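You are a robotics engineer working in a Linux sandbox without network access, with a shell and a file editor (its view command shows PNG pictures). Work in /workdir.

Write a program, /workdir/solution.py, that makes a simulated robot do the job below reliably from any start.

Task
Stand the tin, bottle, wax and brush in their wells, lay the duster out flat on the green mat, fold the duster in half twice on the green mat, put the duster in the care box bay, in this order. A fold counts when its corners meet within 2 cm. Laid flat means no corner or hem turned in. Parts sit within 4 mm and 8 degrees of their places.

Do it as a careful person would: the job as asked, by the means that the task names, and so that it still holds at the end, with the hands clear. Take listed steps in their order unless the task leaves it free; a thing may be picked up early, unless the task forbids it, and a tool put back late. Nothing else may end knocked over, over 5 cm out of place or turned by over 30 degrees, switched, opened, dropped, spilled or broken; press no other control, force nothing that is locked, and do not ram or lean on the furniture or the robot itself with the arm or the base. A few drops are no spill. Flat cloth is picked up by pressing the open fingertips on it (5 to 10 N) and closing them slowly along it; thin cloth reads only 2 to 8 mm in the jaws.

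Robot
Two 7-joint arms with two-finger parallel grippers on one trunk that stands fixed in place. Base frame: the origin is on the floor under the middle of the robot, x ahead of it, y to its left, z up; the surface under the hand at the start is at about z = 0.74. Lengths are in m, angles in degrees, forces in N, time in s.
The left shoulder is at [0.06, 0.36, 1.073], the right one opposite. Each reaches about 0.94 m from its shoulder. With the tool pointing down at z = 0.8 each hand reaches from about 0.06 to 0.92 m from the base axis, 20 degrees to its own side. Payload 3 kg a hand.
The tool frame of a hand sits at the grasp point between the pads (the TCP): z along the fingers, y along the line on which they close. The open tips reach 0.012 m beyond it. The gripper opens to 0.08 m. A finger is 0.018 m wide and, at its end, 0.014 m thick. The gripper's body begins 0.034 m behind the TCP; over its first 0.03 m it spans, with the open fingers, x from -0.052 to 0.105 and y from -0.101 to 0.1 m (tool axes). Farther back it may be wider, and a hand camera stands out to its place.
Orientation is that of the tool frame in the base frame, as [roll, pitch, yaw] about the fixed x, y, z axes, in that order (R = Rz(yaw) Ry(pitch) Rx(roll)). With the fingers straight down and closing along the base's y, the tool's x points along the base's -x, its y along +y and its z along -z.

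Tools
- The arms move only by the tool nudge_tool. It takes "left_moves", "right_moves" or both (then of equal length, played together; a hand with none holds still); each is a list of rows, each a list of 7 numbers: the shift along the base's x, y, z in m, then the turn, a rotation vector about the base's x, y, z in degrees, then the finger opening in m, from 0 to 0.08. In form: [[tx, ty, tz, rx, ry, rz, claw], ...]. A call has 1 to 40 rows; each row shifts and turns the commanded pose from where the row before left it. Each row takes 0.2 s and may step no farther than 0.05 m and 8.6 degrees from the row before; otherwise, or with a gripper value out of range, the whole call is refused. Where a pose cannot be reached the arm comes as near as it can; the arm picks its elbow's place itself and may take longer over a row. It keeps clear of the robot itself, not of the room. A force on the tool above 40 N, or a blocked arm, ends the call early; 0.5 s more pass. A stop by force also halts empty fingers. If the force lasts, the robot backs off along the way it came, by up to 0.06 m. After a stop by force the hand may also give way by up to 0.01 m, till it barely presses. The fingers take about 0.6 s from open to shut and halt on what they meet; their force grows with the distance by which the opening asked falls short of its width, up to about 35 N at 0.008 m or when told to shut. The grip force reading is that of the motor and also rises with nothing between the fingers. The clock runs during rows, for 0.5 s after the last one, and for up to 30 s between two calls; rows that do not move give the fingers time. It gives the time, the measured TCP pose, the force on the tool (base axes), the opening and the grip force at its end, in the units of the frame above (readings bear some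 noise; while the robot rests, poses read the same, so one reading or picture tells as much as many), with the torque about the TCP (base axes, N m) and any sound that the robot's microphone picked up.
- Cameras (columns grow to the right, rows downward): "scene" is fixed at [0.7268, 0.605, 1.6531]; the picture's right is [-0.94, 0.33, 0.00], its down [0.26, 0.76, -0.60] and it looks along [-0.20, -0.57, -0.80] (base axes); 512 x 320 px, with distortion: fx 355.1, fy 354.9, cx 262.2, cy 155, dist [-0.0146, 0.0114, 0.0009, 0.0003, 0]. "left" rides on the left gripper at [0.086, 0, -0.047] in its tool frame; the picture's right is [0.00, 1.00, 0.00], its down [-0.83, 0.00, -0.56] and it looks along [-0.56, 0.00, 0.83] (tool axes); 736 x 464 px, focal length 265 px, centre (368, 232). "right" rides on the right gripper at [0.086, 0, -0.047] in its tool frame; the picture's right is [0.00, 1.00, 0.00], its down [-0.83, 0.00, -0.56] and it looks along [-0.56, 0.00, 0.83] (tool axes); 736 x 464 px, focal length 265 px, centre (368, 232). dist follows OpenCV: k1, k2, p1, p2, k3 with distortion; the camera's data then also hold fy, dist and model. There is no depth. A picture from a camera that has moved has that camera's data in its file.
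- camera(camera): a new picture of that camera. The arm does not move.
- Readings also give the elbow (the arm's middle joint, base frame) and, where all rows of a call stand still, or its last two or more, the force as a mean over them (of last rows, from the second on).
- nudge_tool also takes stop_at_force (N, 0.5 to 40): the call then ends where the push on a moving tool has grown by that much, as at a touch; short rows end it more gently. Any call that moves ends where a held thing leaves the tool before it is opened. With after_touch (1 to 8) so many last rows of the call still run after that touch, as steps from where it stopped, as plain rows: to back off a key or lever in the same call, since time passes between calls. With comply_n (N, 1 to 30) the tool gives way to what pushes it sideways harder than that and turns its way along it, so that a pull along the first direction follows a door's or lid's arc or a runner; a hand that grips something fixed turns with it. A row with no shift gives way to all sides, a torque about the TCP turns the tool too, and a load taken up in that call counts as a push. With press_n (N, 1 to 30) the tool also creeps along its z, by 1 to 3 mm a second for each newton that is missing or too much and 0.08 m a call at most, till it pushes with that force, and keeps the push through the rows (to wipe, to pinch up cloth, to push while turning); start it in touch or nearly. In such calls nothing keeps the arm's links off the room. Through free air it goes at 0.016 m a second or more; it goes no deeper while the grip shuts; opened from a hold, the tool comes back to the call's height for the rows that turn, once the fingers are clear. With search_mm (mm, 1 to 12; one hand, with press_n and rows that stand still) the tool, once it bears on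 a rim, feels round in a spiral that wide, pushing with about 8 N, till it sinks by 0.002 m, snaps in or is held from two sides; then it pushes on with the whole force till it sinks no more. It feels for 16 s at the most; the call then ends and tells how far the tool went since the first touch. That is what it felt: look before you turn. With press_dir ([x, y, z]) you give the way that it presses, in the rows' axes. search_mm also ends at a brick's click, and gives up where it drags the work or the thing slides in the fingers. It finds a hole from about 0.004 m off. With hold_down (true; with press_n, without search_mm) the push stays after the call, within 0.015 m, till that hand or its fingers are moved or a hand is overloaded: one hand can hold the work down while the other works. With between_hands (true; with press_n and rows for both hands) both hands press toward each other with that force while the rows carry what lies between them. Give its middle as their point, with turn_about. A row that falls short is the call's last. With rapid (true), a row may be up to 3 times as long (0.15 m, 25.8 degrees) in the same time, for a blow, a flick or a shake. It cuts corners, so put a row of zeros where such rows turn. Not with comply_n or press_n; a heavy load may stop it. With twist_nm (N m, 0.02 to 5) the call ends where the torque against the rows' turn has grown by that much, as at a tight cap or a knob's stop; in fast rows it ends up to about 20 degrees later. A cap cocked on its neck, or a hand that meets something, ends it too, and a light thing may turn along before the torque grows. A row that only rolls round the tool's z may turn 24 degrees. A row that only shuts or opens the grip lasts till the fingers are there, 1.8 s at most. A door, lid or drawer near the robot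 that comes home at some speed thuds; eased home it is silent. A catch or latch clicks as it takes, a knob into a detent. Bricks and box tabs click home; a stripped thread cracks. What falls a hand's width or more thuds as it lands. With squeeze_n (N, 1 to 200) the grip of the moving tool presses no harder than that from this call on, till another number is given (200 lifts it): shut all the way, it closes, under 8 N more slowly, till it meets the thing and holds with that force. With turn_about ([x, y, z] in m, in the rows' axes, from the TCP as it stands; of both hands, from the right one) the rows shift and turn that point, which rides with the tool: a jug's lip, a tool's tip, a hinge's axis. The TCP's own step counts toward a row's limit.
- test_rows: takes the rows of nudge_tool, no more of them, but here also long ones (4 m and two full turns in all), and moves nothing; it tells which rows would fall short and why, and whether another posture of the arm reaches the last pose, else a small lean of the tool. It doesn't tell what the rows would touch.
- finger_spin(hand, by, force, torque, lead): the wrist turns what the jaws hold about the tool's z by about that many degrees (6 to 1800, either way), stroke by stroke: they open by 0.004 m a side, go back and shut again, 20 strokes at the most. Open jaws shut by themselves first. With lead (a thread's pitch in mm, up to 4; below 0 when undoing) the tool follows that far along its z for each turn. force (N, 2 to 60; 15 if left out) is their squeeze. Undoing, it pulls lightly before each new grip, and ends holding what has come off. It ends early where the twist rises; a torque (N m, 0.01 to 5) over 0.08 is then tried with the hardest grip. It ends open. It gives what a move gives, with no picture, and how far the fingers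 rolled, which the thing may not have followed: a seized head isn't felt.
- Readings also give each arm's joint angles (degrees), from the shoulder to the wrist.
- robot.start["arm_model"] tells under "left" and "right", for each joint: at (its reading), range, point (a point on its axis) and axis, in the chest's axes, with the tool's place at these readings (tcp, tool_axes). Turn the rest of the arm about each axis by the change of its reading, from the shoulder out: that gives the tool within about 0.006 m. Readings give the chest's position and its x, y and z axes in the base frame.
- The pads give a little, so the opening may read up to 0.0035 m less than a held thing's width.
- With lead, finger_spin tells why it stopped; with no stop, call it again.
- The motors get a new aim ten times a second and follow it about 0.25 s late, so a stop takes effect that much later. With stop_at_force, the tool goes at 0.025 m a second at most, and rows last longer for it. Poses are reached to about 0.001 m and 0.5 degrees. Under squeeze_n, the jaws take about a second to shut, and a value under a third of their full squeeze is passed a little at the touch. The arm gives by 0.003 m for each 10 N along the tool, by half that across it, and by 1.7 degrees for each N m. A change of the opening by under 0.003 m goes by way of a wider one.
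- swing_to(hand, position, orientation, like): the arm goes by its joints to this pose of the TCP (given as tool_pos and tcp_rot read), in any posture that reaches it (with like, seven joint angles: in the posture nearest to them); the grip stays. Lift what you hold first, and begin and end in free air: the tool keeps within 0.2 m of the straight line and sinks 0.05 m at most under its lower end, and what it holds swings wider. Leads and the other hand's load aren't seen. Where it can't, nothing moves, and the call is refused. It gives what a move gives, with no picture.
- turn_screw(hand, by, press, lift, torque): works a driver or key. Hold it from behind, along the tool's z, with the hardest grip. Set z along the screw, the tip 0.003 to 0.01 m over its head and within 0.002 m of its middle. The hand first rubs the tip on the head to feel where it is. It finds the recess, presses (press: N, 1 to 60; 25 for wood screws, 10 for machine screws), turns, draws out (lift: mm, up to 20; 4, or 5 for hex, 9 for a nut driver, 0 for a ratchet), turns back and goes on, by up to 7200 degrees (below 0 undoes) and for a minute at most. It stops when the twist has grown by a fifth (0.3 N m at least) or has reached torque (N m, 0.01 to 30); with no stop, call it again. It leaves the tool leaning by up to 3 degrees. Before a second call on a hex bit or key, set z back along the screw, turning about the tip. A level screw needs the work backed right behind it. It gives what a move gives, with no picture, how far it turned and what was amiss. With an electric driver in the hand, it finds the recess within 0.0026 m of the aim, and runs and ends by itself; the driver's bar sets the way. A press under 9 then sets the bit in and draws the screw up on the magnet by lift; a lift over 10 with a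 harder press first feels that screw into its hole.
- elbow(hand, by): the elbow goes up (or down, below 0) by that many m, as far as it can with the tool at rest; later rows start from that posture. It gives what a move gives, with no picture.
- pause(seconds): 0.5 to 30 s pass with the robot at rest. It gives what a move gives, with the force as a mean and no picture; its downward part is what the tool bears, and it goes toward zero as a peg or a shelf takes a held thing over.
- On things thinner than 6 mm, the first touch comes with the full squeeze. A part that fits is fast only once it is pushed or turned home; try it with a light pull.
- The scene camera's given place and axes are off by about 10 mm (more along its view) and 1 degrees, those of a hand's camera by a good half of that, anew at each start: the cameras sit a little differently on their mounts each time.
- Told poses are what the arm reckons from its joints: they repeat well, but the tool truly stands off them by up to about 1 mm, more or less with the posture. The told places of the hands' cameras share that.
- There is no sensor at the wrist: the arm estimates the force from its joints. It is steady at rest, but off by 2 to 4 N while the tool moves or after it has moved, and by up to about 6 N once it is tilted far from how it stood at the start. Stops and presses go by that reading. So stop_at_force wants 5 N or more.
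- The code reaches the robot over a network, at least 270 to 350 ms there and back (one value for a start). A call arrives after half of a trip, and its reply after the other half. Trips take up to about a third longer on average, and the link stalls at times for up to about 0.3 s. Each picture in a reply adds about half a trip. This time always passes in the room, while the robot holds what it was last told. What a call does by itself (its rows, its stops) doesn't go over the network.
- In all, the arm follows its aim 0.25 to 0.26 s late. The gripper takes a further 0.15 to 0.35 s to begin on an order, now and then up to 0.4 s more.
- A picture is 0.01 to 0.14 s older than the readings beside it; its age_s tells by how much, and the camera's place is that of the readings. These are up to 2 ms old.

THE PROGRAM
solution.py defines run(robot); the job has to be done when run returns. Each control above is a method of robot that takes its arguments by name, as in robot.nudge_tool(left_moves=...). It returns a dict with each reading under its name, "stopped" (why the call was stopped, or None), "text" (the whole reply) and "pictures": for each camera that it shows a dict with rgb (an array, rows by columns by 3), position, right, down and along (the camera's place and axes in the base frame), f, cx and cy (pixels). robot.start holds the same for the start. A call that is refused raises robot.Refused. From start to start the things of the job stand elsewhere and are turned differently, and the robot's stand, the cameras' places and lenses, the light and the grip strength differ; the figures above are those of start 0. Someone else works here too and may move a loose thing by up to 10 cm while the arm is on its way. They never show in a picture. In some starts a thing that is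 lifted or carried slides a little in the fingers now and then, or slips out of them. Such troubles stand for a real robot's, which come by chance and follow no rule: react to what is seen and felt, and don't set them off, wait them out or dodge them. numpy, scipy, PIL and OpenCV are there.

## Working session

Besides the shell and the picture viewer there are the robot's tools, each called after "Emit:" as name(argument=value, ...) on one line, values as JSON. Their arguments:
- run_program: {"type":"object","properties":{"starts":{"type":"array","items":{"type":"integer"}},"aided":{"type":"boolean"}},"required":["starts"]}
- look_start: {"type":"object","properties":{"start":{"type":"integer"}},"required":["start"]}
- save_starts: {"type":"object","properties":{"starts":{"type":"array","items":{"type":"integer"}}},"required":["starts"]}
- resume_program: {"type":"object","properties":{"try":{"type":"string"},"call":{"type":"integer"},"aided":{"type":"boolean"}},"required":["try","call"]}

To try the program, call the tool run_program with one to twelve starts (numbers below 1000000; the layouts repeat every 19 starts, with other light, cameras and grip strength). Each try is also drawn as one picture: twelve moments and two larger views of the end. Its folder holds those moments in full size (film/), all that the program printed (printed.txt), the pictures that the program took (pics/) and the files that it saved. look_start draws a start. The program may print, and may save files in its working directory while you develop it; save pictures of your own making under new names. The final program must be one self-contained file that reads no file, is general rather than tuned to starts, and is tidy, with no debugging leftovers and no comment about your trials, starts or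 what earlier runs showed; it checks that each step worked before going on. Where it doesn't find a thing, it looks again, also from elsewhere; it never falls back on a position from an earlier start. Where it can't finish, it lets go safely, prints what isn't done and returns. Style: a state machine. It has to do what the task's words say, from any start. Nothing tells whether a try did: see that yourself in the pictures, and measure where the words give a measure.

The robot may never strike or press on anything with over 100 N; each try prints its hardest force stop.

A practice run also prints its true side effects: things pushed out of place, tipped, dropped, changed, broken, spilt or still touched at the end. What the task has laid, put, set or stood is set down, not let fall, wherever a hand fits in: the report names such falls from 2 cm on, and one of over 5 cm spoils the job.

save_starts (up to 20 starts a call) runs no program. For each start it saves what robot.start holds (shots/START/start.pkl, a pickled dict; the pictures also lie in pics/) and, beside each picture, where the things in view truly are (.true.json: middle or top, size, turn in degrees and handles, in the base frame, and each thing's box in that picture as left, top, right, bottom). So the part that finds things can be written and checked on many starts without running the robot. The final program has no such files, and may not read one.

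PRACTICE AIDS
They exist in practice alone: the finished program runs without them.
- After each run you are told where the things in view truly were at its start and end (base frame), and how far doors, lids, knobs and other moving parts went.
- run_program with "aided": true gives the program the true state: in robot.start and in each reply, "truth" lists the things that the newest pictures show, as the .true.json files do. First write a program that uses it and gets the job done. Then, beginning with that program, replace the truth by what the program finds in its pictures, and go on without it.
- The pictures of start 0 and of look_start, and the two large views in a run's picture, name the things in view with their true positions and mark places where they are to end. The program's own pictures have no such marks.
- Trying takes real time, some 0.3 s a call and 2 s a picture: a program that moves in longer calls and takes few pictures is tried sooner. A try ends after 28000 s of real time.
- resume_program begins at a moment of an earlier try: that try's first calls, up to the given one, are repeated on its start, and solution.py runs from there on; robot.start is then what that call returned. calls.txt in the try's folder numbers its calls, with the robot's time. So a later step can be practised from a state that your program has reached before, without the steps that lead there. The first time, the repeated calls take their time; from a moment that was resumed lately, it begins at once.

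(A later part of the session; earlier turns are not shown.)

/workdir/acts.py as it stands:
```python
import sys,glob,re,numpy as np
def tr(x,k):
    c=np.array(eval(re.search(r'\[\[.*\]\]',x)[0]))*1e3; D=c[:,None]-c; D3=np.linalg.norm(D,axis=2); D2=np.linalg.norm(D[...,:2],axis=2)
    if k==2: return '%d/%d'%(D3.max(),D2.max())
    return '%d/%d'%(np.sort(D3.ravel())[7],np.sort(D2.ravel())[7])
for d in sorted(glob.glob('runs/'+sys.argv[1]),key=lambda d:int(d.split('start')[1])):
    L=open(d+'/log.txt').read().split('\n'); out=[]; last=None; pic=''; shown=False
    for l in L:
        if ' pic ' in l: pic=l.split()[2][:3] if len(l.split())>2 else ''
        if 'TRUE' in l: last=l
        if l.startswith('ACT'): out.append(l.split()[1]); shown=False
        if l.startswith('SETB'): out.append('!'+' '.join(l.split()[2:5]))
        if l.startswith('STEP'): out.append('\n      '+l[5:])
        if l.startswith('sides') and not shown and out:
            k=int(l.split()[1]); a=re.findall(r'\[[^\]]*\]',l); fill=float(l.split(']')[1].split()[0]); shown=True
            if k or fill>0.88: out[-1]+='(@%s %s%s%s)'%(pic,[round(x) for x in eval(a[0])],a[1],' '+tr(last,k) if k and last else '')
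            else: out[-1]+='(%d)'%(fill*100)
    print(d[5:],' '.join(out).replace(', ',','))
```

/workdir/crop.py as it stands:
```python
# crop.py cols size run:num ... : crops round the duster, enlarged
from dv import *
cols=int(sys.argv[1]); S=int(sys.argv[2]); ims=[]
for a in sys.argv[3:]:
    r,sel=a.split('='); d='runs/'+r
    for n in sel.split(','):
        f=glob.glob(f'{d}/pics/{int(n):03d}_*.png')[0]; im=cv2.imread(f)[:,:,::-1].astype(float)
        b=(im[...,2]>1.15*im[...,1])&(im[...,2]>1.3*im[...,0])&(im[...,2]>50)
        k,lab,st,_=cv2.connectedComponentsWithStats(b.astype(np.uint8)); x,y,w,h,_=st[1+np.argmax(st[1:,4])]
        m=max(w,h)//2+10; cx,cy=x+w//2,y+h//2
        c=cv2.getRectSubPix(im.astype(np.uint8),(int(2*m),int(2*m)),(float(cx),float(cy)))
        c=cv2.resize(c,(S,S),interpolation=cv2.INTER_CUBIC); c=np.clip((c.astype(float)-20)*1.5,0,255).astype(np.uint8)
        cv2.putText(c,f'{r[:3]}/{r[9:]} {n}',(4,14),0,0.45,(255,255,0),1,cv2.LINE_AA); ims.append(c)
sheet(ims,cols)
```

```bash
cd /workdir; sed -n 280,402p src/h_cloth.py; cat src/i_job.py
```

```text
        self.let_go()


# ------------------------------------------------------------------ laying the duster out

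# A way to lift the duster by both hands: its middle will hang `aside` to the left of them, and
# its lower end `depth` below them.
Lift = namedtuple("Lift", "worth holds is_hem aside depth")
HANGING = SQUARE - 0.03


class Spreading:
    """Opens the duster by hanging it between both hands, at last by the two ends of one hem."""

    def __init__(self, cloth):
        self.cloth, self.arms = cloth, cloth.arms

    def choose(self):
        """The most promising lift that the hands can make, or None."""
        cloth = self.cloth
        for lift in sorted((*self.hem_lifts(), *self.tip_lifts()), key=lambda lift: -lift.worth):
            left, right = (lift.holds[h].pose.p for h in HANDS)
            if (abs(wrap(bearing(left - right) - 90)) < 80 and norm(left - right) > LEAST_SPAN - 0.01
                    and max(map(cloth.misses_at, (left, right))) < 3):
                holds = cloth.workable(lift.holds, lambda poses: self.rise(lift, poses))
                if holds:
                    return lift._replace(holds=holds)

    def step(self):
        cloth, outline = self.cloth, self.cloth.outline
        self.arms.park("left")
        lift = self.choose()
        if lift:
            log('ACT', 'hem' if lift.is_hem else 'tip', *[h.pose.p[:2] for h in lift.holds.values()], round(lift.worth, 3))  # DEV
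            return self.lay_by_two(lift)
        tips = sorted(outline.tips(), key=lambda p: 0.1 * cloth.misses_at(p) - norm(p - outline.middle))
        for hand, p, flip in itertools.product(("right", "left"), tips, (1, -1)):
            holds = cloth.workable({hand: self.tip_hold(p, unit(outline.jut(p)), flip)})
            if holds:
                log('ACT drag', p[:2])  # DEV
                cloth.pinch(holds)
                return cloth.draw_out()
        raise Setback("the duster is out of reach")

    def unfold(self):
        """Pinch up the top layer of the twice folded duster by its loose corner, and draw it out."""
        cloth = self.cloth
        _, corner, _, closed = cloth.outline.quadrangle()
        hold = Hold(Pose(corner + 0.055 * unit(closed - corner), tool(0)), PEEL_BITE._replace(layers=4))
        holds = cloth.workable({"right": hold}) or cloth.workable({"left": hold})
        if holds:
            cloth.pinch(holds)
            cloth.draw_out()

    def slide(self):
        """Draw the flat duster into place on the mat, by fingertips near its leading edge."""
        cloth, outline = self.cloth, self.cloth.outline
        near = np.clip(0.46 - cloth.bench.mat.p[0], 0.016 - MAT_HALF, 0.07 - MAT_HALF)
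        shift = at_height(cloth.on_mat(near + SQUARE / 2, cloth.leftward()) - outline.middle, 0)
        lead = next(p for p in outline.middle + np.arange(0.2, -0.1, -0.005)[:, None] * unit(shift)
                    if outline.depth(p) > 0.03)
        hold = Hold(Pose(lead, tool(wrap(bearing(shift), 180))), FINGERTIPS._replace(jaw=0.04))
        hand = max(HANDS, key=lambda h: spare_reach(h, Pose(hold.pose.p + shift, hold.pose.R)))
        cloth.rub({hand: hold}, lambda low: [{hand: low[hand].p + shift, "step": 0.006}], 5)

    def lies_open(self):
        """Whether the duster lies so nearly flat that fingertips can do the rest."""
        outline = self.cloth.outline
        excess = outline.sides() - SQUARE
        return outline.area > 0.88 * SQUARE ** 2 and -0.033 < excess.min() and excess.max() < 0.014

    def slack(self):
        """A left and a right corner of the open duster that are too near, and by how much; or None."""
        outline = self.cloth.outline
        ring, skew, (near, _, far, _) = outline.quadrangle(), outline.skew(), SQUARE - outline.sides()
        if abs(skew) > SHEARED:
            return ring[[0, 2] if skew > 0 else [3, 1]], abs(skew)
        if max(near, far) > 0.012:
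            return ring[[0, 1] if near > far else [3, 2]], max(near, far)

    def stretch(self):
        """Take the slack out of the open duster, by fingertips near the two corners."""
        cloth, middle, (ends, slack) = self.cloth, self.cloth.outline.middle, self.slack()
        pull = (slack + 0.003) / 2 * unit(ends[0] - ends[1])

        def fingertips(hand, p):
            yaw = bearing(p - shoulder(hand)) - 180 * SIDE[hand] * (p[0] > middle[0])
            return Hold(Pose(p, tool(yaw)), FINGERTIPS)

        for inset in (0.05, 0.07, 0.09, 0.11):
            holds = cloth.workable({h: fingertips(h, p + inset * unit(middle - p)) for h, p in zip(HANDS, ends)})
            if holds:
                log('stretch', inset, slack * 1000, 3 + 400 * slack, ends[:, :2])  # DEV
                return cloth.rub(holds, lambda low: [{h: low[h].p + s * SIDE[h] * pull for h in HANDS}
                                                     for s in np.linspace(0.2, 1, 5)], 10)

    def turn_out(self):
        """Stroke the corner of the open duster that is most turned in, from the inside out."""
        outline = self.cloth.outline
        corner = outline.quadrangle()[np.argmax(outline.gaps())]
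        self.cloth.stroke_corner(corner, unit(corner - outline.middle))

    def tip_hold(self, p, outward, flip=1):
        """The hold whose jaws close across a tip of the duster; deeper where one has failed."""
        inset = TIP_BITE.inset + 0.012 * self.cloth.misses_at(p - TIP_BITE.inset * outward)
        return Hold(Pose(p - inset * outward, tool(bearing(-flip * outward))), TIP_BITE)

    def hem_hold(self, hand, p, outward, bite=HEM_BITE):
        """The hold whose jaws close across a hem; deeper where one has failed."""
        more = 0.008 * self.cloth.misses_at(p - bite.inset * outward)
        return edge_hold(p, outward, -90 * SIDE[hand], bite._replace(jaw=bite.jaw + more, inset=bite.inset + more))

    def is_last_fold(self, *points):
        """Whether points lie along the line that the duster last hung from, doubled."""
        ends = self.cloth.last_held
        return ends is not None and self.cloth.outline.area < 0.8 * SQUARE ** 2 and (
            cdist(points, np.linspace(*ends, 20)).min(1).max() < 0.07)

    def hem_lifts(self):
        """Lifts by two points of a long stretch of hem that starts at a square corner.

        Where the duster lies in half, only the upper of its two hems is taken.
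        """


# ------------------------------------------------------------------ the job

MOST_SETBACKS, MOST_TRIES, FUSSY_FOLDS = 40, 40, 6
# Besides a step's own setbacks, an odd picture can leave the geometry without an answer.
TROUBLES = (Setback, ValueError, LookupError, StopIteration, cv2.error)


class GiveUp(Exception):
    """A step has been tried as often as makes sense."""


class Job:
    """The state machine: each state does one step, and gives the state that comes next."""

    def __init__(self, robot):
        self.robot, self.arms = robot, Arms(robot)
        self.bench = Bench(robot, self.arms)
        self.cloth = Cloth(self.bench)
        self.spreading, self.folding = Spreading(self.cloth), Folding(self.cloth)
        self.seating = None
        self.folds, self.stowed, self.setbacks = 0, False, 0
        self.tries, self.since = Counter(), Counter()

    def run(self):
        state = self.survey
        while state:
            if time.time() - self.robot.t0 > V.get('real', 1e9) and state == self.spread_duster: return  # DEV
            try:
                state = state()
            except GiveUp as reason:
                print(f"Giving up: {reason}")
                state = self.give_up
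            except (*TROUBLES, self.robot.Refused) as trouble:
                print(f"Setback: {trouble}")
                log('SETBACK', trouble, '' if isinstance(trouble, Setback) else __import__('traceback').format_exc())  # DEV
                self.setbacks += 1
                if self.setbacks >= V.get('setbacks', 99): return  # DEV
                state = self.recover if self.setbacks < MOST_SETBACKS else self.give_up
                if self.setbacks > MOST_SETBACKS + 2:
                    state = self.report

    def survey(self):
        if V.get('exp'): restore(self.bench, V['run']); self.bench.move_box(self.bench.box); exec(open('/workdir/src/' + V['exp']).read(), {**globals(), 'job': self, 'A': self.arms, 'C': self.cloth, 'F': self.folding, 'robot': self.robot}); return None  # DEV
        if V.get('run'): restore(self.bench, V['run']); self.folds = V.get('folds', 0); self.bench.seated = set(PARTS); return self.judge_duster  # DEV
        self.bench.survey(self.setbacks)
        if V.get('skip'): self.bench.seated = set(PARTS); self.bench.parts = {}; return self.judge_duster  # DEV
        return self.choose_part

    def review(self):
        if V.get('skip'): return self.finish if self.stowed else self.judge_duster  # DEV
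        self.bench.overview(self.setbacks)
        return self.choose_part

    def choose_part(self):
        for name, part in PARTS.items():
            if name not in self.bench.seated:
                if name not in self.bench.parts:
                    raise Setback(f"the {name} is not in sight")
                self.seating = Seating(self.bench, part)
                return self.pick_part
        if V.get('parts'): return self.finish  # DEV
        return self.finish if self.stowed else self.judge_duster

    def pick_part(self):
        self.count("pick up a part")
        self.seating.pick()
        return self.carry_part

    def carry_part(self):
        self.seating.carry()
        return self.seat_part

    def seat_part(self):
        self.seating.set_down()
        return self.check_seat if self.seating.to_well else self.review

    def check_seat(self):
        self.seating.check_seat()
        return self.review

    def judge_duster(self):
        """Look at the duster, and go on from how it truly lies."""
        self.cloth.look()
        outline, folding = self.cloth.outline, self.folding
        if self.folds == 2 and outline.area < 0.4 * SQUARE ** 2:
            return self.check_bay if ground_level(self.bench.box, outline.middle) > TABLE_Z else self.judge_folds
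        self.folds = min(self.folds, 1)
        if self.folds == 1 and not self.since["smooth corners"] and folding.lies_folded(1):
            return self.smooth_corners
        if self.folds == 1 and folding.lies_folded(1, neatly=self.tries["fold once"] <= FUSSY_FOLDS):
            return self.fold_again
        if self.folds and V.get('once'): return None  # DEV
        self.folds = 0
        folding.lies_folded(0); log('skew', outline.skew() * 1000)  # DEV
        return self.judge_flatness if self.spreading.lies_open() else self.spread_duster

    def judge_flatness(self):
        """Tidy the open duster, and lay it anew if it is not flat even then."""
        folding, since = self.folding, self.since
        if self.cloth.outline.gaps().max() >= TURNED_IN:
            return self.turn_out_corner if since["turn out"] < 2 else self.spread_duster
        if self.spreading.slack() and since["stretch"] < 3:
            return self.stretch_duster
        if not folding.lies_folded(0):
            return self.spread_duster
        return self.fold_once if folding.lies_on_mat() else self.slide_duster

    def judge_folds(self):
        """Tidy the twice folded duster, and begin anew if its corners do not meet even then."""
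        folding, since = self.folding, self.since
        if not folding.lies_folded(2):
            return self.unfold_duster
        if not since["draw"] and (self.cloth.outline.rumples > RUMPLED or not folding.lies_on_mat()):
            return self.draw_duster
        if V.get('force') and not since['stow']: return self.stow_duster  # DEV
        neatly = not since["stow"] and self.tries["fold again"] <= FUSSY_FOLDS / 2
        return self.stow_duster if folding.lies_folded(2, neatly) else self.unfold_duster

    def count(self, step, anew=False):
        """Note a try of a step; one that lays the duster anew forgets how it was tidied."""
        if step in ('stretch', 'turn out', 'slide', 'unfold', 'smooth corners', 'smooth', 'draw', 'stow', 'fold once', 'fold again'): log('ACT', {'smooth corners': 'corners', 'fold once': 'fold1', 'fold again': 'fold2'}.get(step, step))  # DEV
        if anew:
            self.since.clear()
        self.tries[step] += 1
        self.since[step] += 1
        if self.tries[step] > MOST_TRIES:
            raise GiveUp(f"too many tries to {step}")

    def spread_duster(self):
        if self.tries['spread'] >= V.get('layings', 99): return None  # DEV
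        self.count("spread", anew=True)
        self.spreading.step()
        return self.judge_duster

    def turn_out_corner(self):
        self.count("turn out")
        self.spreading.turn_out()
        return self.judge_duster

    def stretch_duster(self):
        self.count("stretch")
        self.spreading.stretch()
        return self.judge_duster

    def slide_duster(self):
        self.count("slide")
        self.spreading.slide()
        return self.judge_duster

    def fold_once(self):
        holds = self.folding.first_holds()
        if holds is None:
            return self.spread_duster
        self.count("fold once", anew=True)
        self.folding.fold_once(holds)
        self.folds = 1
        return self.judge_duster

    def smooth_corners(self):
        self.count("smooth corners")
        self.folding.smooth_corners()
        return self.judge_duster

    def fold_again(self):
        self.count("fold again")
        self.folding.fold_again()
        self.folds = 2
        return self.review

    def draw_duster(self):
        self.count("draw")
        self.folding.draw_left()
        return self.judge_duster

    def unfold_duster(self):
        self.count("unfold")
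        if self.tries['unfold'] >= V.get('cycles', 99): return None  # DEV
        self.folds = 0
        self.spreading.unfold()
        return self.judge_duster

    def stow_duster(self):
        self.count("stow")
        if V.get('nostow'): return None  # DEV
        return self.check_bay if self.folding.stow() else self.draw_duster

    def check_bay(self):
        self.cloth.look(placed(self.bench.box, BAY_MIDDLE - [0.04, 0, 0]))
        log('in bay', self.folding.lies_in_bay(), (self.cloth.outline.middle - placed(self.bench.box, BAY_MIDDLE)) * 1000)  # DEV
        if not (self.folding.lies_folded(2) and self.folding.lies_in_bay()):
            return self.unfold_duster
        self.stowed = True
        if V.get('after'): exec(open('/workdir/src/' + V['after']).read(), {**globals(), 'job': self, 'A': self.arms, 'C': self.cloth, 'F': self.folding, 'robot': self.robot})  # DEV
        return self.review

    def recover(self):
        """Set down what the hands hold, and lift them clear for a new look."""
        self.free_hands()
        return self.survey if self.bench.mat is None else self.review

    def free_hands(self):
        if self.seating:
            self.seating.put_back()
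        self.cloth.put_down()
        low = {h: raised(pose, 0.07) for h, pose in self.arms.aim.items() if pose.p[2] < 0.85}
        if low:
            self.arms.feel(low, step=0.02)

    def give_up(self):
        self.free_hands()
        return self.finish

    def finish(self):
        self.arms.park(*HANDS)
        return self.report

    def report(self):
        undone = [f"the {name} is not in its well" for name in PARTS if name not in self.bench.seated]
        if not self.stowed:
            undone += [f"the duster has {self.folds} of its 2 folds and is not stowed in the bay"]
        print("Not done: " + "; ".join(undone) if undone else "The job is done.")


def run(robot):
    robot = Spy(robot); V.update(variant() if robot.start['t'] < 1 else pop_variant())  # DEV
    Job(robot).run()
```

```bash
cd /workdir; python3 crop.py 4 380 075_start159=145,158 075_start163=131,144 075_start160=148 075_start161=182,194 075_start182=120; diff src/old11_h_cloth.py src/h_cloth.py; diff src/old11_i_job.py src/i_job.py
```

```text
15,16c15
< END_SCOOP = Bite(0.04, 0.013, 2, 0.00285, 0.0076, 2.5, 1.2)
< SECOND_SCOOP = Bite(0.044, 0.015, 2, 0.0027, lean=4, anchor=1.2)
---
> FOLD_BITE = Bite(0.078, 0.015, 2, 0.0015)
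19d17
< HEM_STROKE = Bite(0.0, 0.048, 4, 0.0, lean=-2, anchor=1.0)
21c19
< LEAST_SPAN = 0.17
---
> LEAST_SPAN, DIAMOND = 0.17, 0.182
571a570,573
>     def corner_place(self):
>         """Where the closed corner of the twice folded duster is to lie: near the box, in easy reach."""
>         return self.cloth.on_mat(np.clip(0.68 - self.cloth.bench.mat.p[0], -0.005, 0.13), 0.125)
> 
573,598c575,600
<         """Scoop up both layers of the left end, and take them over to the right one."""
<         cloth, arms = self.cloth, self.arms
<         bite, share = (SECOND_SCOOP, 0.41) if cloth.misses_at(self.side_points(0.35)[0]) else (END_SCOOP, 0.35)
<         left, right = self.side_points(share)
<         across = unit(right - left)
<         cloth.pinch({"right": edge_hold(left, -across, 0, bite)})
<         start = placed(arms.pose("right"), (0, 0, 0.012))
<         end = right - (bite.inset + bite.jaw / 2 - 0.003) * across - 0.003 * left_of(across)
< 
<         def tips_at(p, height, lean):
<             R = tool(bearing(across) + 90, lean, bearing(-across))
<             return {"right": Pose(at_height(p, TABLE_Z + height) - 0.012 * R[:, 2], R)}
< 
<         cloth.carry([tips_at(start + (s + (1 - np.cos(np.pi * s)) / 2) / 2 * (end - start),
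<                              0.004 + 0.01 * s + 0.05 * np.sin(np.pi * s), np.interp(s, (0, 0.15, 0.5), (0, 5, 25)))
<                      for s in np.linspace(0, 1, 12)[1:]], 0.025)
<         log('laid', [arms.width('right') * 1000]); log_cloth(cloth.bench.robot)  # DEV
<         cloth.holds, cloth.last_held = {}, None
<         arms.move({**tips_at(end + 0.012 * across, 0.014, 25), "right_jaw": 0.02, "rows": 4})
<         arms.move(tips_at(end + 0.045 * across, 0.032, 25), tips_at(end + 0.06 * across, 0.09, 0), step=0.015)
< 
<     def smooth(self):
<         """Stroke the loose hems of the folded duster flat, ever nearer to its corners."""
<         for share in (0.33, 0.2, 0.08):
<             left, right = self.side_points(share)
<             self.cloth.stroke("right", edge_hold(right, unit(right - left), 0, HEM_STROKE))
---
>         """Lift the duster by the middle of its fold, and lay the two halves down together.
> 
>         The hand pitches as it rises, so that they hang as a flat diamond, loose corners down.
>         """
>         cloth, (_, _, far_right, far_left) = self.cloth, self.cloth.outline.quadrangle()
>         ahead = left_of(unit(far_right - far_left))
>         middle = (far_left + far_right) / 2 - V.get('inset', FOLD_BITE.inset) * ahead + V.get('left', 0.0) * left_of(ahead)
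>         FOLD_PITCH, FOLD_HEADING, FOLD_SKEW = V.get('pitch', 52), V.get('head', 48), V.get('skew', 0)  # DEV
> 
>         def pitched(p, height, heading, share=1.0):
>             return {"right": Pose(at_height(p, TABLE_Z + height), tool(heading + 180, share * FOLD_PITCH, heading))}
> 
>         cloth.pinch({"right": Hold(pitched(middle, 0, bearing(ahead), 0)["right"], FOLD_BITE)})
>         if V.get('double'): A = self.arms; A.move({'right': raised(A.aim['right'], -0.012), 'step': 0.005}, {'right_jaw': 0.078, 'rows': 5}, {'right': A.aim['right'].p - 0.012 * UP - V['double'] * ahead, 'step': 0.005}, {'right': A.aim['right'].p - 0.018 * UP - V['double'] * ahead, 'step': 0.003}); cloth.close(['right'], 0, press_n=8); log('pinched again', A.width('right') * 1000); A.feel({'right': raised(A.aim['right'], 0.02)}, step=0.01)  # DEV
>         DIAMOND = 0.182 - 0.02 * bool(V.get('double'))  # DEV
>         start, clear = self.arms.pose("right").p, DIAMOND + 0.025
>         shift = (max(start[0] - 0.07, 0.57) - start[0]) * ahead
>         cloth.carry([pitched(start + s * shift, 0.03 + s * (clear - 0.03), bearing(ahead), s)
>                      for s in (0.25, 0.5, 0.75, 1)], 0.02)
>         log('hanging', [self.arms.width('right') * 1000]); log_cloth(cloth.bench.robot)  # DEV
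>         along = compass(FOLD_HEADING)
>         foot = self.corner_place() - SQUARE / np.sqrt(2) * along
>         way = [(-0.08, clear), (-0.08, DIAMOND + 0.008), *np.linspace((0, DIAMOND - 0.028), (DIAMOND - 0.005, V.get('low', 0.035)), 7)]
>         cloth.carry([pitched(foot + x * along, z, FOLD_HEADING + FOLD_SKEW - 90, min(1, V.get('endshare', 0.85) + z - 0.035)) for x, z in way], 0.02)
>         cloth.let_go()
>         self.arms.park("right")
613c615
<         (hand,), end = holds, cloth.on_mat(np.clip(0.68 - cloth.bench.mat.p[0], -0.005, 0.03), 0.125, LAY_Z)
---
>         (hand,), end = holds, at_height(self.corner_place(), LAY_Z)
624,625c626,627
<         ahead = box.R @ compass(52)
<         end, yaw = placed(box, BAY_MIDDLE + [0.056, 0.045, 0.02]), bearing(box.R[:, 0]) + 32
---
>         ahead = box.R @ compass(48)
>         end, yaw = placed(box, BAY_MIDDLE + [0.056, 0.052, 0.02]), bearing(box.R[:, 0]) + 32
117,118c117
<         if not since["smooth"]:
<             return self.smooth_duster
---
>         if V.get('force') and not since['stow']: return self.stow_duster  # DEV
171c170
<         return self.judge_duster
---
>         return self.review
177,181d175
< 
<     def smooth_duster(self):
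<         self.count("smooth")
<         self.folding.smooth()
<         return self.review
```

View /workdir/v/m.png

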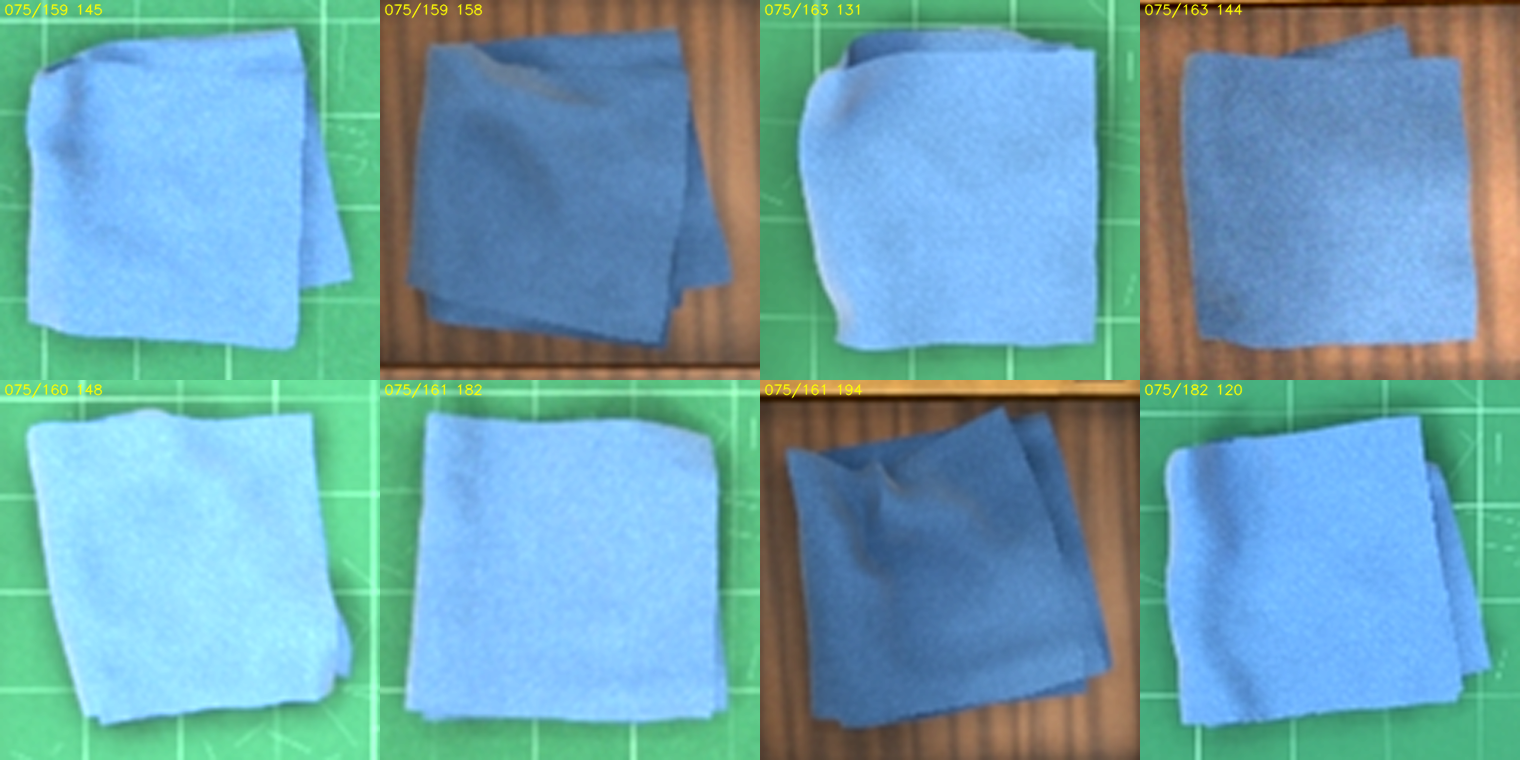

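```bash
cd /workdir; python3 acts.py '057_*' | cut -c1-900; ls runs | cut -d_ -f1 | uniq -c | tail -32 | tr '\n' ' '
```

```text
057_start133 tip(50) tip(@160 [-12,-18,-10,-9][7,3,3,3]) stretch(@169 [-5,-10,-4,-8][5,3,1,4]) slide(@176 [-8,-8,-3,-9][5,3,1,5]) fold1(@193 [9,0,-4,-2][13,6,1,7] 18/18) corners(@205 [8,-1,-5,-1][14,5,2,5] 18/17) hem(87) hem(@237 [-4,-6,-6,-1][5,1,-2,2]) stretch(@246 [-1,-3,-3,-2][4,1,-2,3]) fold1(@261 [3,0,-3,-2][6,3,1,1] 4/3) corners(@272 [1,-1,-6,-1][6,2,1,2] 5/4) fold2(@283 [1,1,-2,3][5,2,2,3] 43/29) draw(@294 [19,-5,-22,-20][6,8,2,-4] 42/33) smooth(@314 [14,1,-12,-9][6,4,2,-2] 34/27) unfold(34) tip(40) tip(43)
057_start134 tip(49) hem(41) tip(43) tip(80) hem(@212 [-8,-6,-6,-5][1,5,3,-2]) stretch(@221 [-8,-7,-7,-5][2,6,3,-2]) stretch(@230 [-6,-5,-5,-4][1,6,2,-2]) fold1(@245 [-2,-1,-4,-1][3,4,0,0] 21/11) corners(@257 [-3,0,-6,-1][2,3,0,1] 14/5) fold2(@267 [-1,6,1,2][2,7,3,3] 36/24) smooth(@287 [6,10,0,0][3,11,2,3] 23/23) unfold(43) tip(35) tip(33) tip(46)
057_start135 !wax is not !brush is not(18) tip !fingers did not(23) tip !fingers did not(23) tip(47) tip(40) tip(45) hem(83) hem(@254 [-7,-5,-8,-5][2,0,1,1]) stretch(@263 [-5,-4,-4,-3][3,0,3,1]) fold1(@278 [5,-8,-7,2][5,7,-2,1] 9/9) corners(@289 [5,-5,-8,1][5,5,-1,0] 9/8) fold2(@300 [11,-2,-2,0][3,4,1,1] 27/22) smooth(@319 [10,-1,-2,1][3,4,2,1] 18/16) unfold(49) tip(63) hem(@366 [-4,-1,-23,-9][4,3,5,25]) turn(@373 [-2,-2,-16,-12][3,3,6,27]) turn(@379 [-2,-2,-15,-12][2,3,6,30])
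057_start136 tip(41) tip(71) hem(@176 [-2,-1,-19,-7][9,4,6,27]) turn(@183 [-2,-1,-16,-9][8,4,6,29]) turn(@189 [-2,-1,-17,-9][8,4,6,28]) hem(@207 [-6,-2,-8,-5][3,4,8,1]) stretch(@216 [-2,-4,-5,-2][3,3,9,0]) fold1(@231 [2,-1,-6,-2][5,6,0,-1] 18/9) corners(@243 [-1,-2,-4,0][2,3,1,1] 14/7) fold2(@253 [2,2,1,2][3,2,7,3] 25/11) smooth(@273 [3,4,2,2][3,3,8,3] 15/7) stow(@285 [2,-2,-10,-9][5,4,3,-4] 18/3) 
      stowed [[1,-2,1],[0,-2,4],[2,1,18]] 18/3 rumples 37 
      diag stroke [[0,-3,1],[0,-1,3],[-3,-5,27]] 27/5 rumples 0 !right arm fell
057_start137 tip !fingers did not(24) tip(44) tip(@175 [-7,-5,-4,-3][4,3,2,6]) fold1(@191 [0,-1,-4,0][5,5,-1,1] 7/4) corners(@202 [-1,0,-7,0][5,5,0,1] 8/4) fold2 !fingers did not(@219 [-10,1,-5,-2][3,4,1,3] 8/4) fold2(@230 [-3,-2,-11,4][6,1,3,-1] 19/12) smooth(@250 [0,-3,-9,4][6,3,2,-1] 12/7) stow(@262 [6,-3,-30,-9][9,6,2,-10] 17/12) unfold(53) tip(65) hem(@311 [-7,-13,-20,-2][0,3,42,4]) turn(@318 [-6,-12,-17,-3][0,4,39,4]) turn(@324 [-6,-12,-17,-3][0,4,38,4]) hem(@340 [-3,-3,-12,-4][2,2,0,-1]) fold1(@355 [3,0,-7,0][4,4,0,1] 8/4) corners(@366 [1,-1,-6,-1][3,2,1,2] 7/3) fold2 !fingers did not(@382 [-14,1,-9,-3][0,2,3,7] 12/6)
057_start139 tip !fingers did not(27) tip(53) hem(77) hem(@195 [-5,-3,-9,-3][5,3,3,5]) fold1(@210 [2,0,-7,-1][6,6,-1,0] 9/4) corners(@222 [1,-2,-11,0][5,4,-1,0] 9/6) fold2(@233 [7,0,-3,2][4,6,3,2] 43/37) smooth(@254 [9,4,1,2][4,9,5,2] 29/25) unfold(37) tip(50) hem(86) hem(@314 [-4,-4,-9,-1][4,10,-1,4]) stretch(@323 [-4,-4,-9,1][4,11,-1,5]) stretch(@331 [-4,-4,-8,1][4,11,-1,5]) stretch(@340 [-3,-2,-4,0][3,11,-1,6]) turn(@346 [-4,-3,-4,0][3,6,-1,6]) fold1(@361 [3,-5,-1,3][2,9,2,1] 21/8) corners(@372 [0,-2,-3,2][2,7,-1,1] 19/7) fold2(@382 [8,-3,-20,5][4,0,-6,6] 22/20) draw(@393 [13,3,-4,-7][6,4,6,2] 20/20) smooth(@413 [14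,5,0,-7][5,5,7,1] 20/20) unfold(35)
057_start141 tip !duster has slipped(30) tip(46) hem(46) tip(41) tip !fingers did not(40) hem(73) tip(83) hem(@269 [-12,-2,-5,-14][21,5,0,2]) turn(@276 [-12,-2,-5,-15][20,5,0,2]) turn(@283 [-13,-2,-5,-16][21,5,0,2]) hem(@299 [-2,0,-13,-11][5,2,2,19]) turn(@305 [-4,-5,-11,-4][3,2,0,0]) stretch(@314 [-3,-3,-5,-2][2,2,0,-1]) fold1(@329 [-1,-1,-2,-2][3,2,-1,1] 64/64) corners(@340 [-3,-1,-5,-2][2,2,0,0] 65/65) fold2(@351 [-3,-2,-1,7][5,1,12,4] 56/52) draw(@361 [4,0,-6,-8][4,2,8,-2] 61/58) smooth(@380 [9,2,-2,-5][4,2,6,-1] 22/17) stow(@392 [-36,12,-22,-2][1,15,-2,4] 33/26) unfold(31)
057_start143 tip(39) tip(80) hem(@182 [-3,-5,-10,-2][1,2,-1,3]) stretch(@191 [-2,-3,-4,-1][2,1,0,2]) slide(@198 [-7,-3,-3,0][2,0,1,2]) fold1(@214 [2,0,-4,0][6,3,1,-2] 5/3) corners(@225 [1,0,-6,-1][5,3,1,-1] 5/4) fold2(@236 [4,2,-1,1][4,1,3,3] 22/12) smooth(@257 [6,2,-1,1][3,1,2,3] 12/5) stow(@269 [3,3,-13,-11][4,4,3,-2] 13/10) 
      stowed [[1,-3,6],[1,7,11],[3,1,12]] 13/9 rumples 0 
      diag stroke [[1,-3,4],[3,0,10],[0,5,11]] 12/8 rumples 0 !right arm fell
057_start145 tip !fingers did not(24) tip(48) tip(42) hem(42) tip(43) tip(38) tip(40) tip(@289 [-15,-7,-8,-3][4,7,1,0]) stretch(@298 [-4,-7,-10,-5][4,12,0,-1]) turn(@304 [-4,-7,-11,-6][4,6,-1,-1]) fold1(@319 [-2,-2,-3,1][6,4,3,0] 16/5) corners(@330 [0,-2,-5,2][5,3,3,1] 15/7) fold2(@341 [4,2,2,1][3,2,3,3] 23/6) smooth(@361 [4,2,2,1][3,4,3,3] 10/7) stow(@373 [6,1,-12,-6][4,7,1,-2] 12/6) 
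      stowed [[5,-4,6],[2,0,7],[1,1,12]] 12/6 rumples 20 
      diag stroke [[4,-7,5],[1,-2,5],[0,-4,14]] 14/8 rumples 0 !right arm fell
057_start146 !in row 15(17) tip(40) tip(50) tip(70) tip(62) hem(@227 [-10,3,-12,-11][7,4,6,45]) turn(@233 [-11,2,-9,-10][7,4,6,46]) turn(@240 [-11,2,-8,-13][7,4,6,44]) hem(@256 [-5,1,-6,-4][16,5,9,4]) turn(@263 [-3,-1,-7,-2][12,5,9,2]) turn(@269 [-4,0,-7,-4][11,5,9,3]) hem(@286 [-4,-3,-4,-3][5,7,4,6]) fold1(@301 [-2,1,-2,0][4,7,0,2] 6/6) corners(@312 [-1,0,-3,0][2,5,0,2] 4/4) fold2(@322 [-3,3,1,0][3,0,8,1] 21/9) smooth(@343 [4,4,0,1][3,2,6,2] 14/6) stow(@355 [10,1,-17,-11][7,7,2,-4] 23/20) 
      stowed [[0,4,2],[0,20,12],[1,9,19]] 23/19 rumples 28 
      diag stroke [[0,3,2],[0,17,10],[2,7,16]] 19/17 rumples 4 !right arm fell
057_start147 tip !fingers did not(23) tip(34) tip(55) tip(80) tip !fingers did not(78) tip(56) hem(87) hem(@268 [-1,2,-7,-1][3,7,1,3]) slide(@275 [-4,1,-2,-1][4,5,2,6]) fold1(@290 [1,0,-2,2][6,4,2,0] 14/5) corners(@301 [-1,1,-4,1][5,2,2,1] 11/3) fold2(@312 [0,4,4,4][3,1,8,2] 22/8) smooth(@331 [4,5,2,4][3,3,6,2] 18/6) stow(@343 [2,2,-5,-8][4,4,3,0] 25/16) 
      stowed [[0,4,12],[6,4,16],[7,15,20]] 25/16 rumples 81 
      diag stroke [[0,0,10],[3,1,11],[0,8,19]] 20/7 rumples 0 !right arm fell
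057_start151 tip(51) tip(@159 [-3,-14,-20,-1][7,5,-1,4]) stretch(@168 [-2,-15,-20,0][8,6,-1,4]) stretch(@177 [-4,-12,-8,-4][6,4,2,4]) stretch(@186 [-4,-13,-8,-2][7,4,2,4]) fold1(@202 [10,-5,-4,2][7,13,-1,2] 14/14) corners(@213 [8,-3,-5,3][6,12,-2,3] 17/17) hem(85) hem(@246 [-4,-4,-7,-3][5,2,1,3]) stretch(@255 [-1,0,-2,-1][4,3,2,1]) slide(@262 [-2,-3,-6,1][5,3,1,2]) fold1(@277 [3,1,-2,1][4,4,0,2] 8/4) corners(@288 [0,1,-4,2][3,3,2,2] 7/5) fold2 !fingers did not(@304 [-11,4,-2,-3][5,2,4,9] 16/10) fold2(@315 [11,-1,2,2][5,9,8,3] 29/25) smooth(@334 [14,-1,2,3][5,7,6,2] 26/22) unfold(46) tip(77) hem(84) hem(80)
     12 044      12 045       1 046       1 047       1 048       1 049       1 050      12 051       1 052       1 053       1 054      12 055      12 056      12 057       1 058       1 059       1 060       1 061       1 062       1 063       1 064       1 065       1 066       1 067       1 068       1 069       1 070       1 071       1 072       1 073       1 074      12 075 
```

```bash
cd /workdir; cat c2.py; cat t_f2.py | head -40; grep -n "pinched\|lifted" runs/057_start134/printed.txt | tail -4 | cut -c1-200
```

```text
# corners after fold 2 relative to the lowest one, layer by layer (L1 far right, L2 near right, L3 near left, L4 far left)
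import glob,re,sys,numpy as np
T=lambda l:np.array(eval(re.search(r'\[\[.*\]\]',l)[0]))*1e3
for d in sorted(sum([glob.glob('runs/'+g) for g in sys.argv[1].split(',')],[])):
    L=open(d+'/log.txt').read().split('\n'); o=None; last=None; st=''
    for l in L:
        if 'TRUE' in l: last=T(l)
        if l.startswith('ACT fold1'):
            m=last.mean(0); o=[int(np.argmax((last-m)[:,:2]@v)) for v in ((1,-1),(-1,-1),(-1,1),(1,1))]; print(d[5:],'flat z',(last[o][:,2]-740).astype(int).tolist())
        if l.startswith('ACT'): st=l[4:].strip()
        if o is None: continue
        if l.startswith('sides 1') and st=='fold1':
            c=last[o]; print('    f1  L2-L1',(c[1]-c[0]).astype(int).tolist(),'L3-L4',(c[2]-c[3]).astype(int).tolist(),'z',(c[:,2]-740).astype(int).tolist())
        if l.startswith('sides 2'):
            c=last[o]; D=c[:,None]-c; print('   ',st[:5].ljust(5),' '.join('(%3d %3d %2d)'%(*(p-c[0])[:2],p[2]-740) for p in c),'%d/%d'%(np.linalg.norm(D,axis=2).max(),np.linalg.norm(D[...,:2],axis=2).max()))
import glob,re,numpy as np
def sp(x):
    c=np.array(eval(re.search(r'\[\[.*\]\]',x)[0]))*1e3; D=c[:,None]-c
    return np.linalg.norm(D,axis=2).max(),np.linalg.norm(D[...,:2],axis=2).max()
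for d in sorted(glob.glob('runs/05[1-9]_start*')):
    L=open(d+'/log.txt').read().split('\n'); last=None; cur=None; act=None; pic=None
    def flush():
        if cur and 'smooth' in cur:
            s=cur['smooth']; t=cur.get('stow')
            print('%-8s'%d[5:].replace('start',''),'sm %2d/%2d'%s[0],s[1],s[2],'| stow' ,'%2d/%2d'%t[0] if t else '',t[1] if t else '',t[2] if t else '')
    for l in L:
        if ' pic ' in l: pic=l.split()[2][:3]
        if 'TRUE' in l: last=l
        if l.startswith('ACT'):
            act=l.split()[1]
            if act=='fold2': flush(); cur={}
            if act in('hem','tip','drag'): flush(); cur=None
        if l.startswith('sides 2') and cur is not None:
            a=re.findall(r'\[[^\]]*\]',l); cur[act]=(sp(last),str([round(x) for x in eval(a[0])])+a[1]+'r'+l.split()[-1],pic)
    flush()
```

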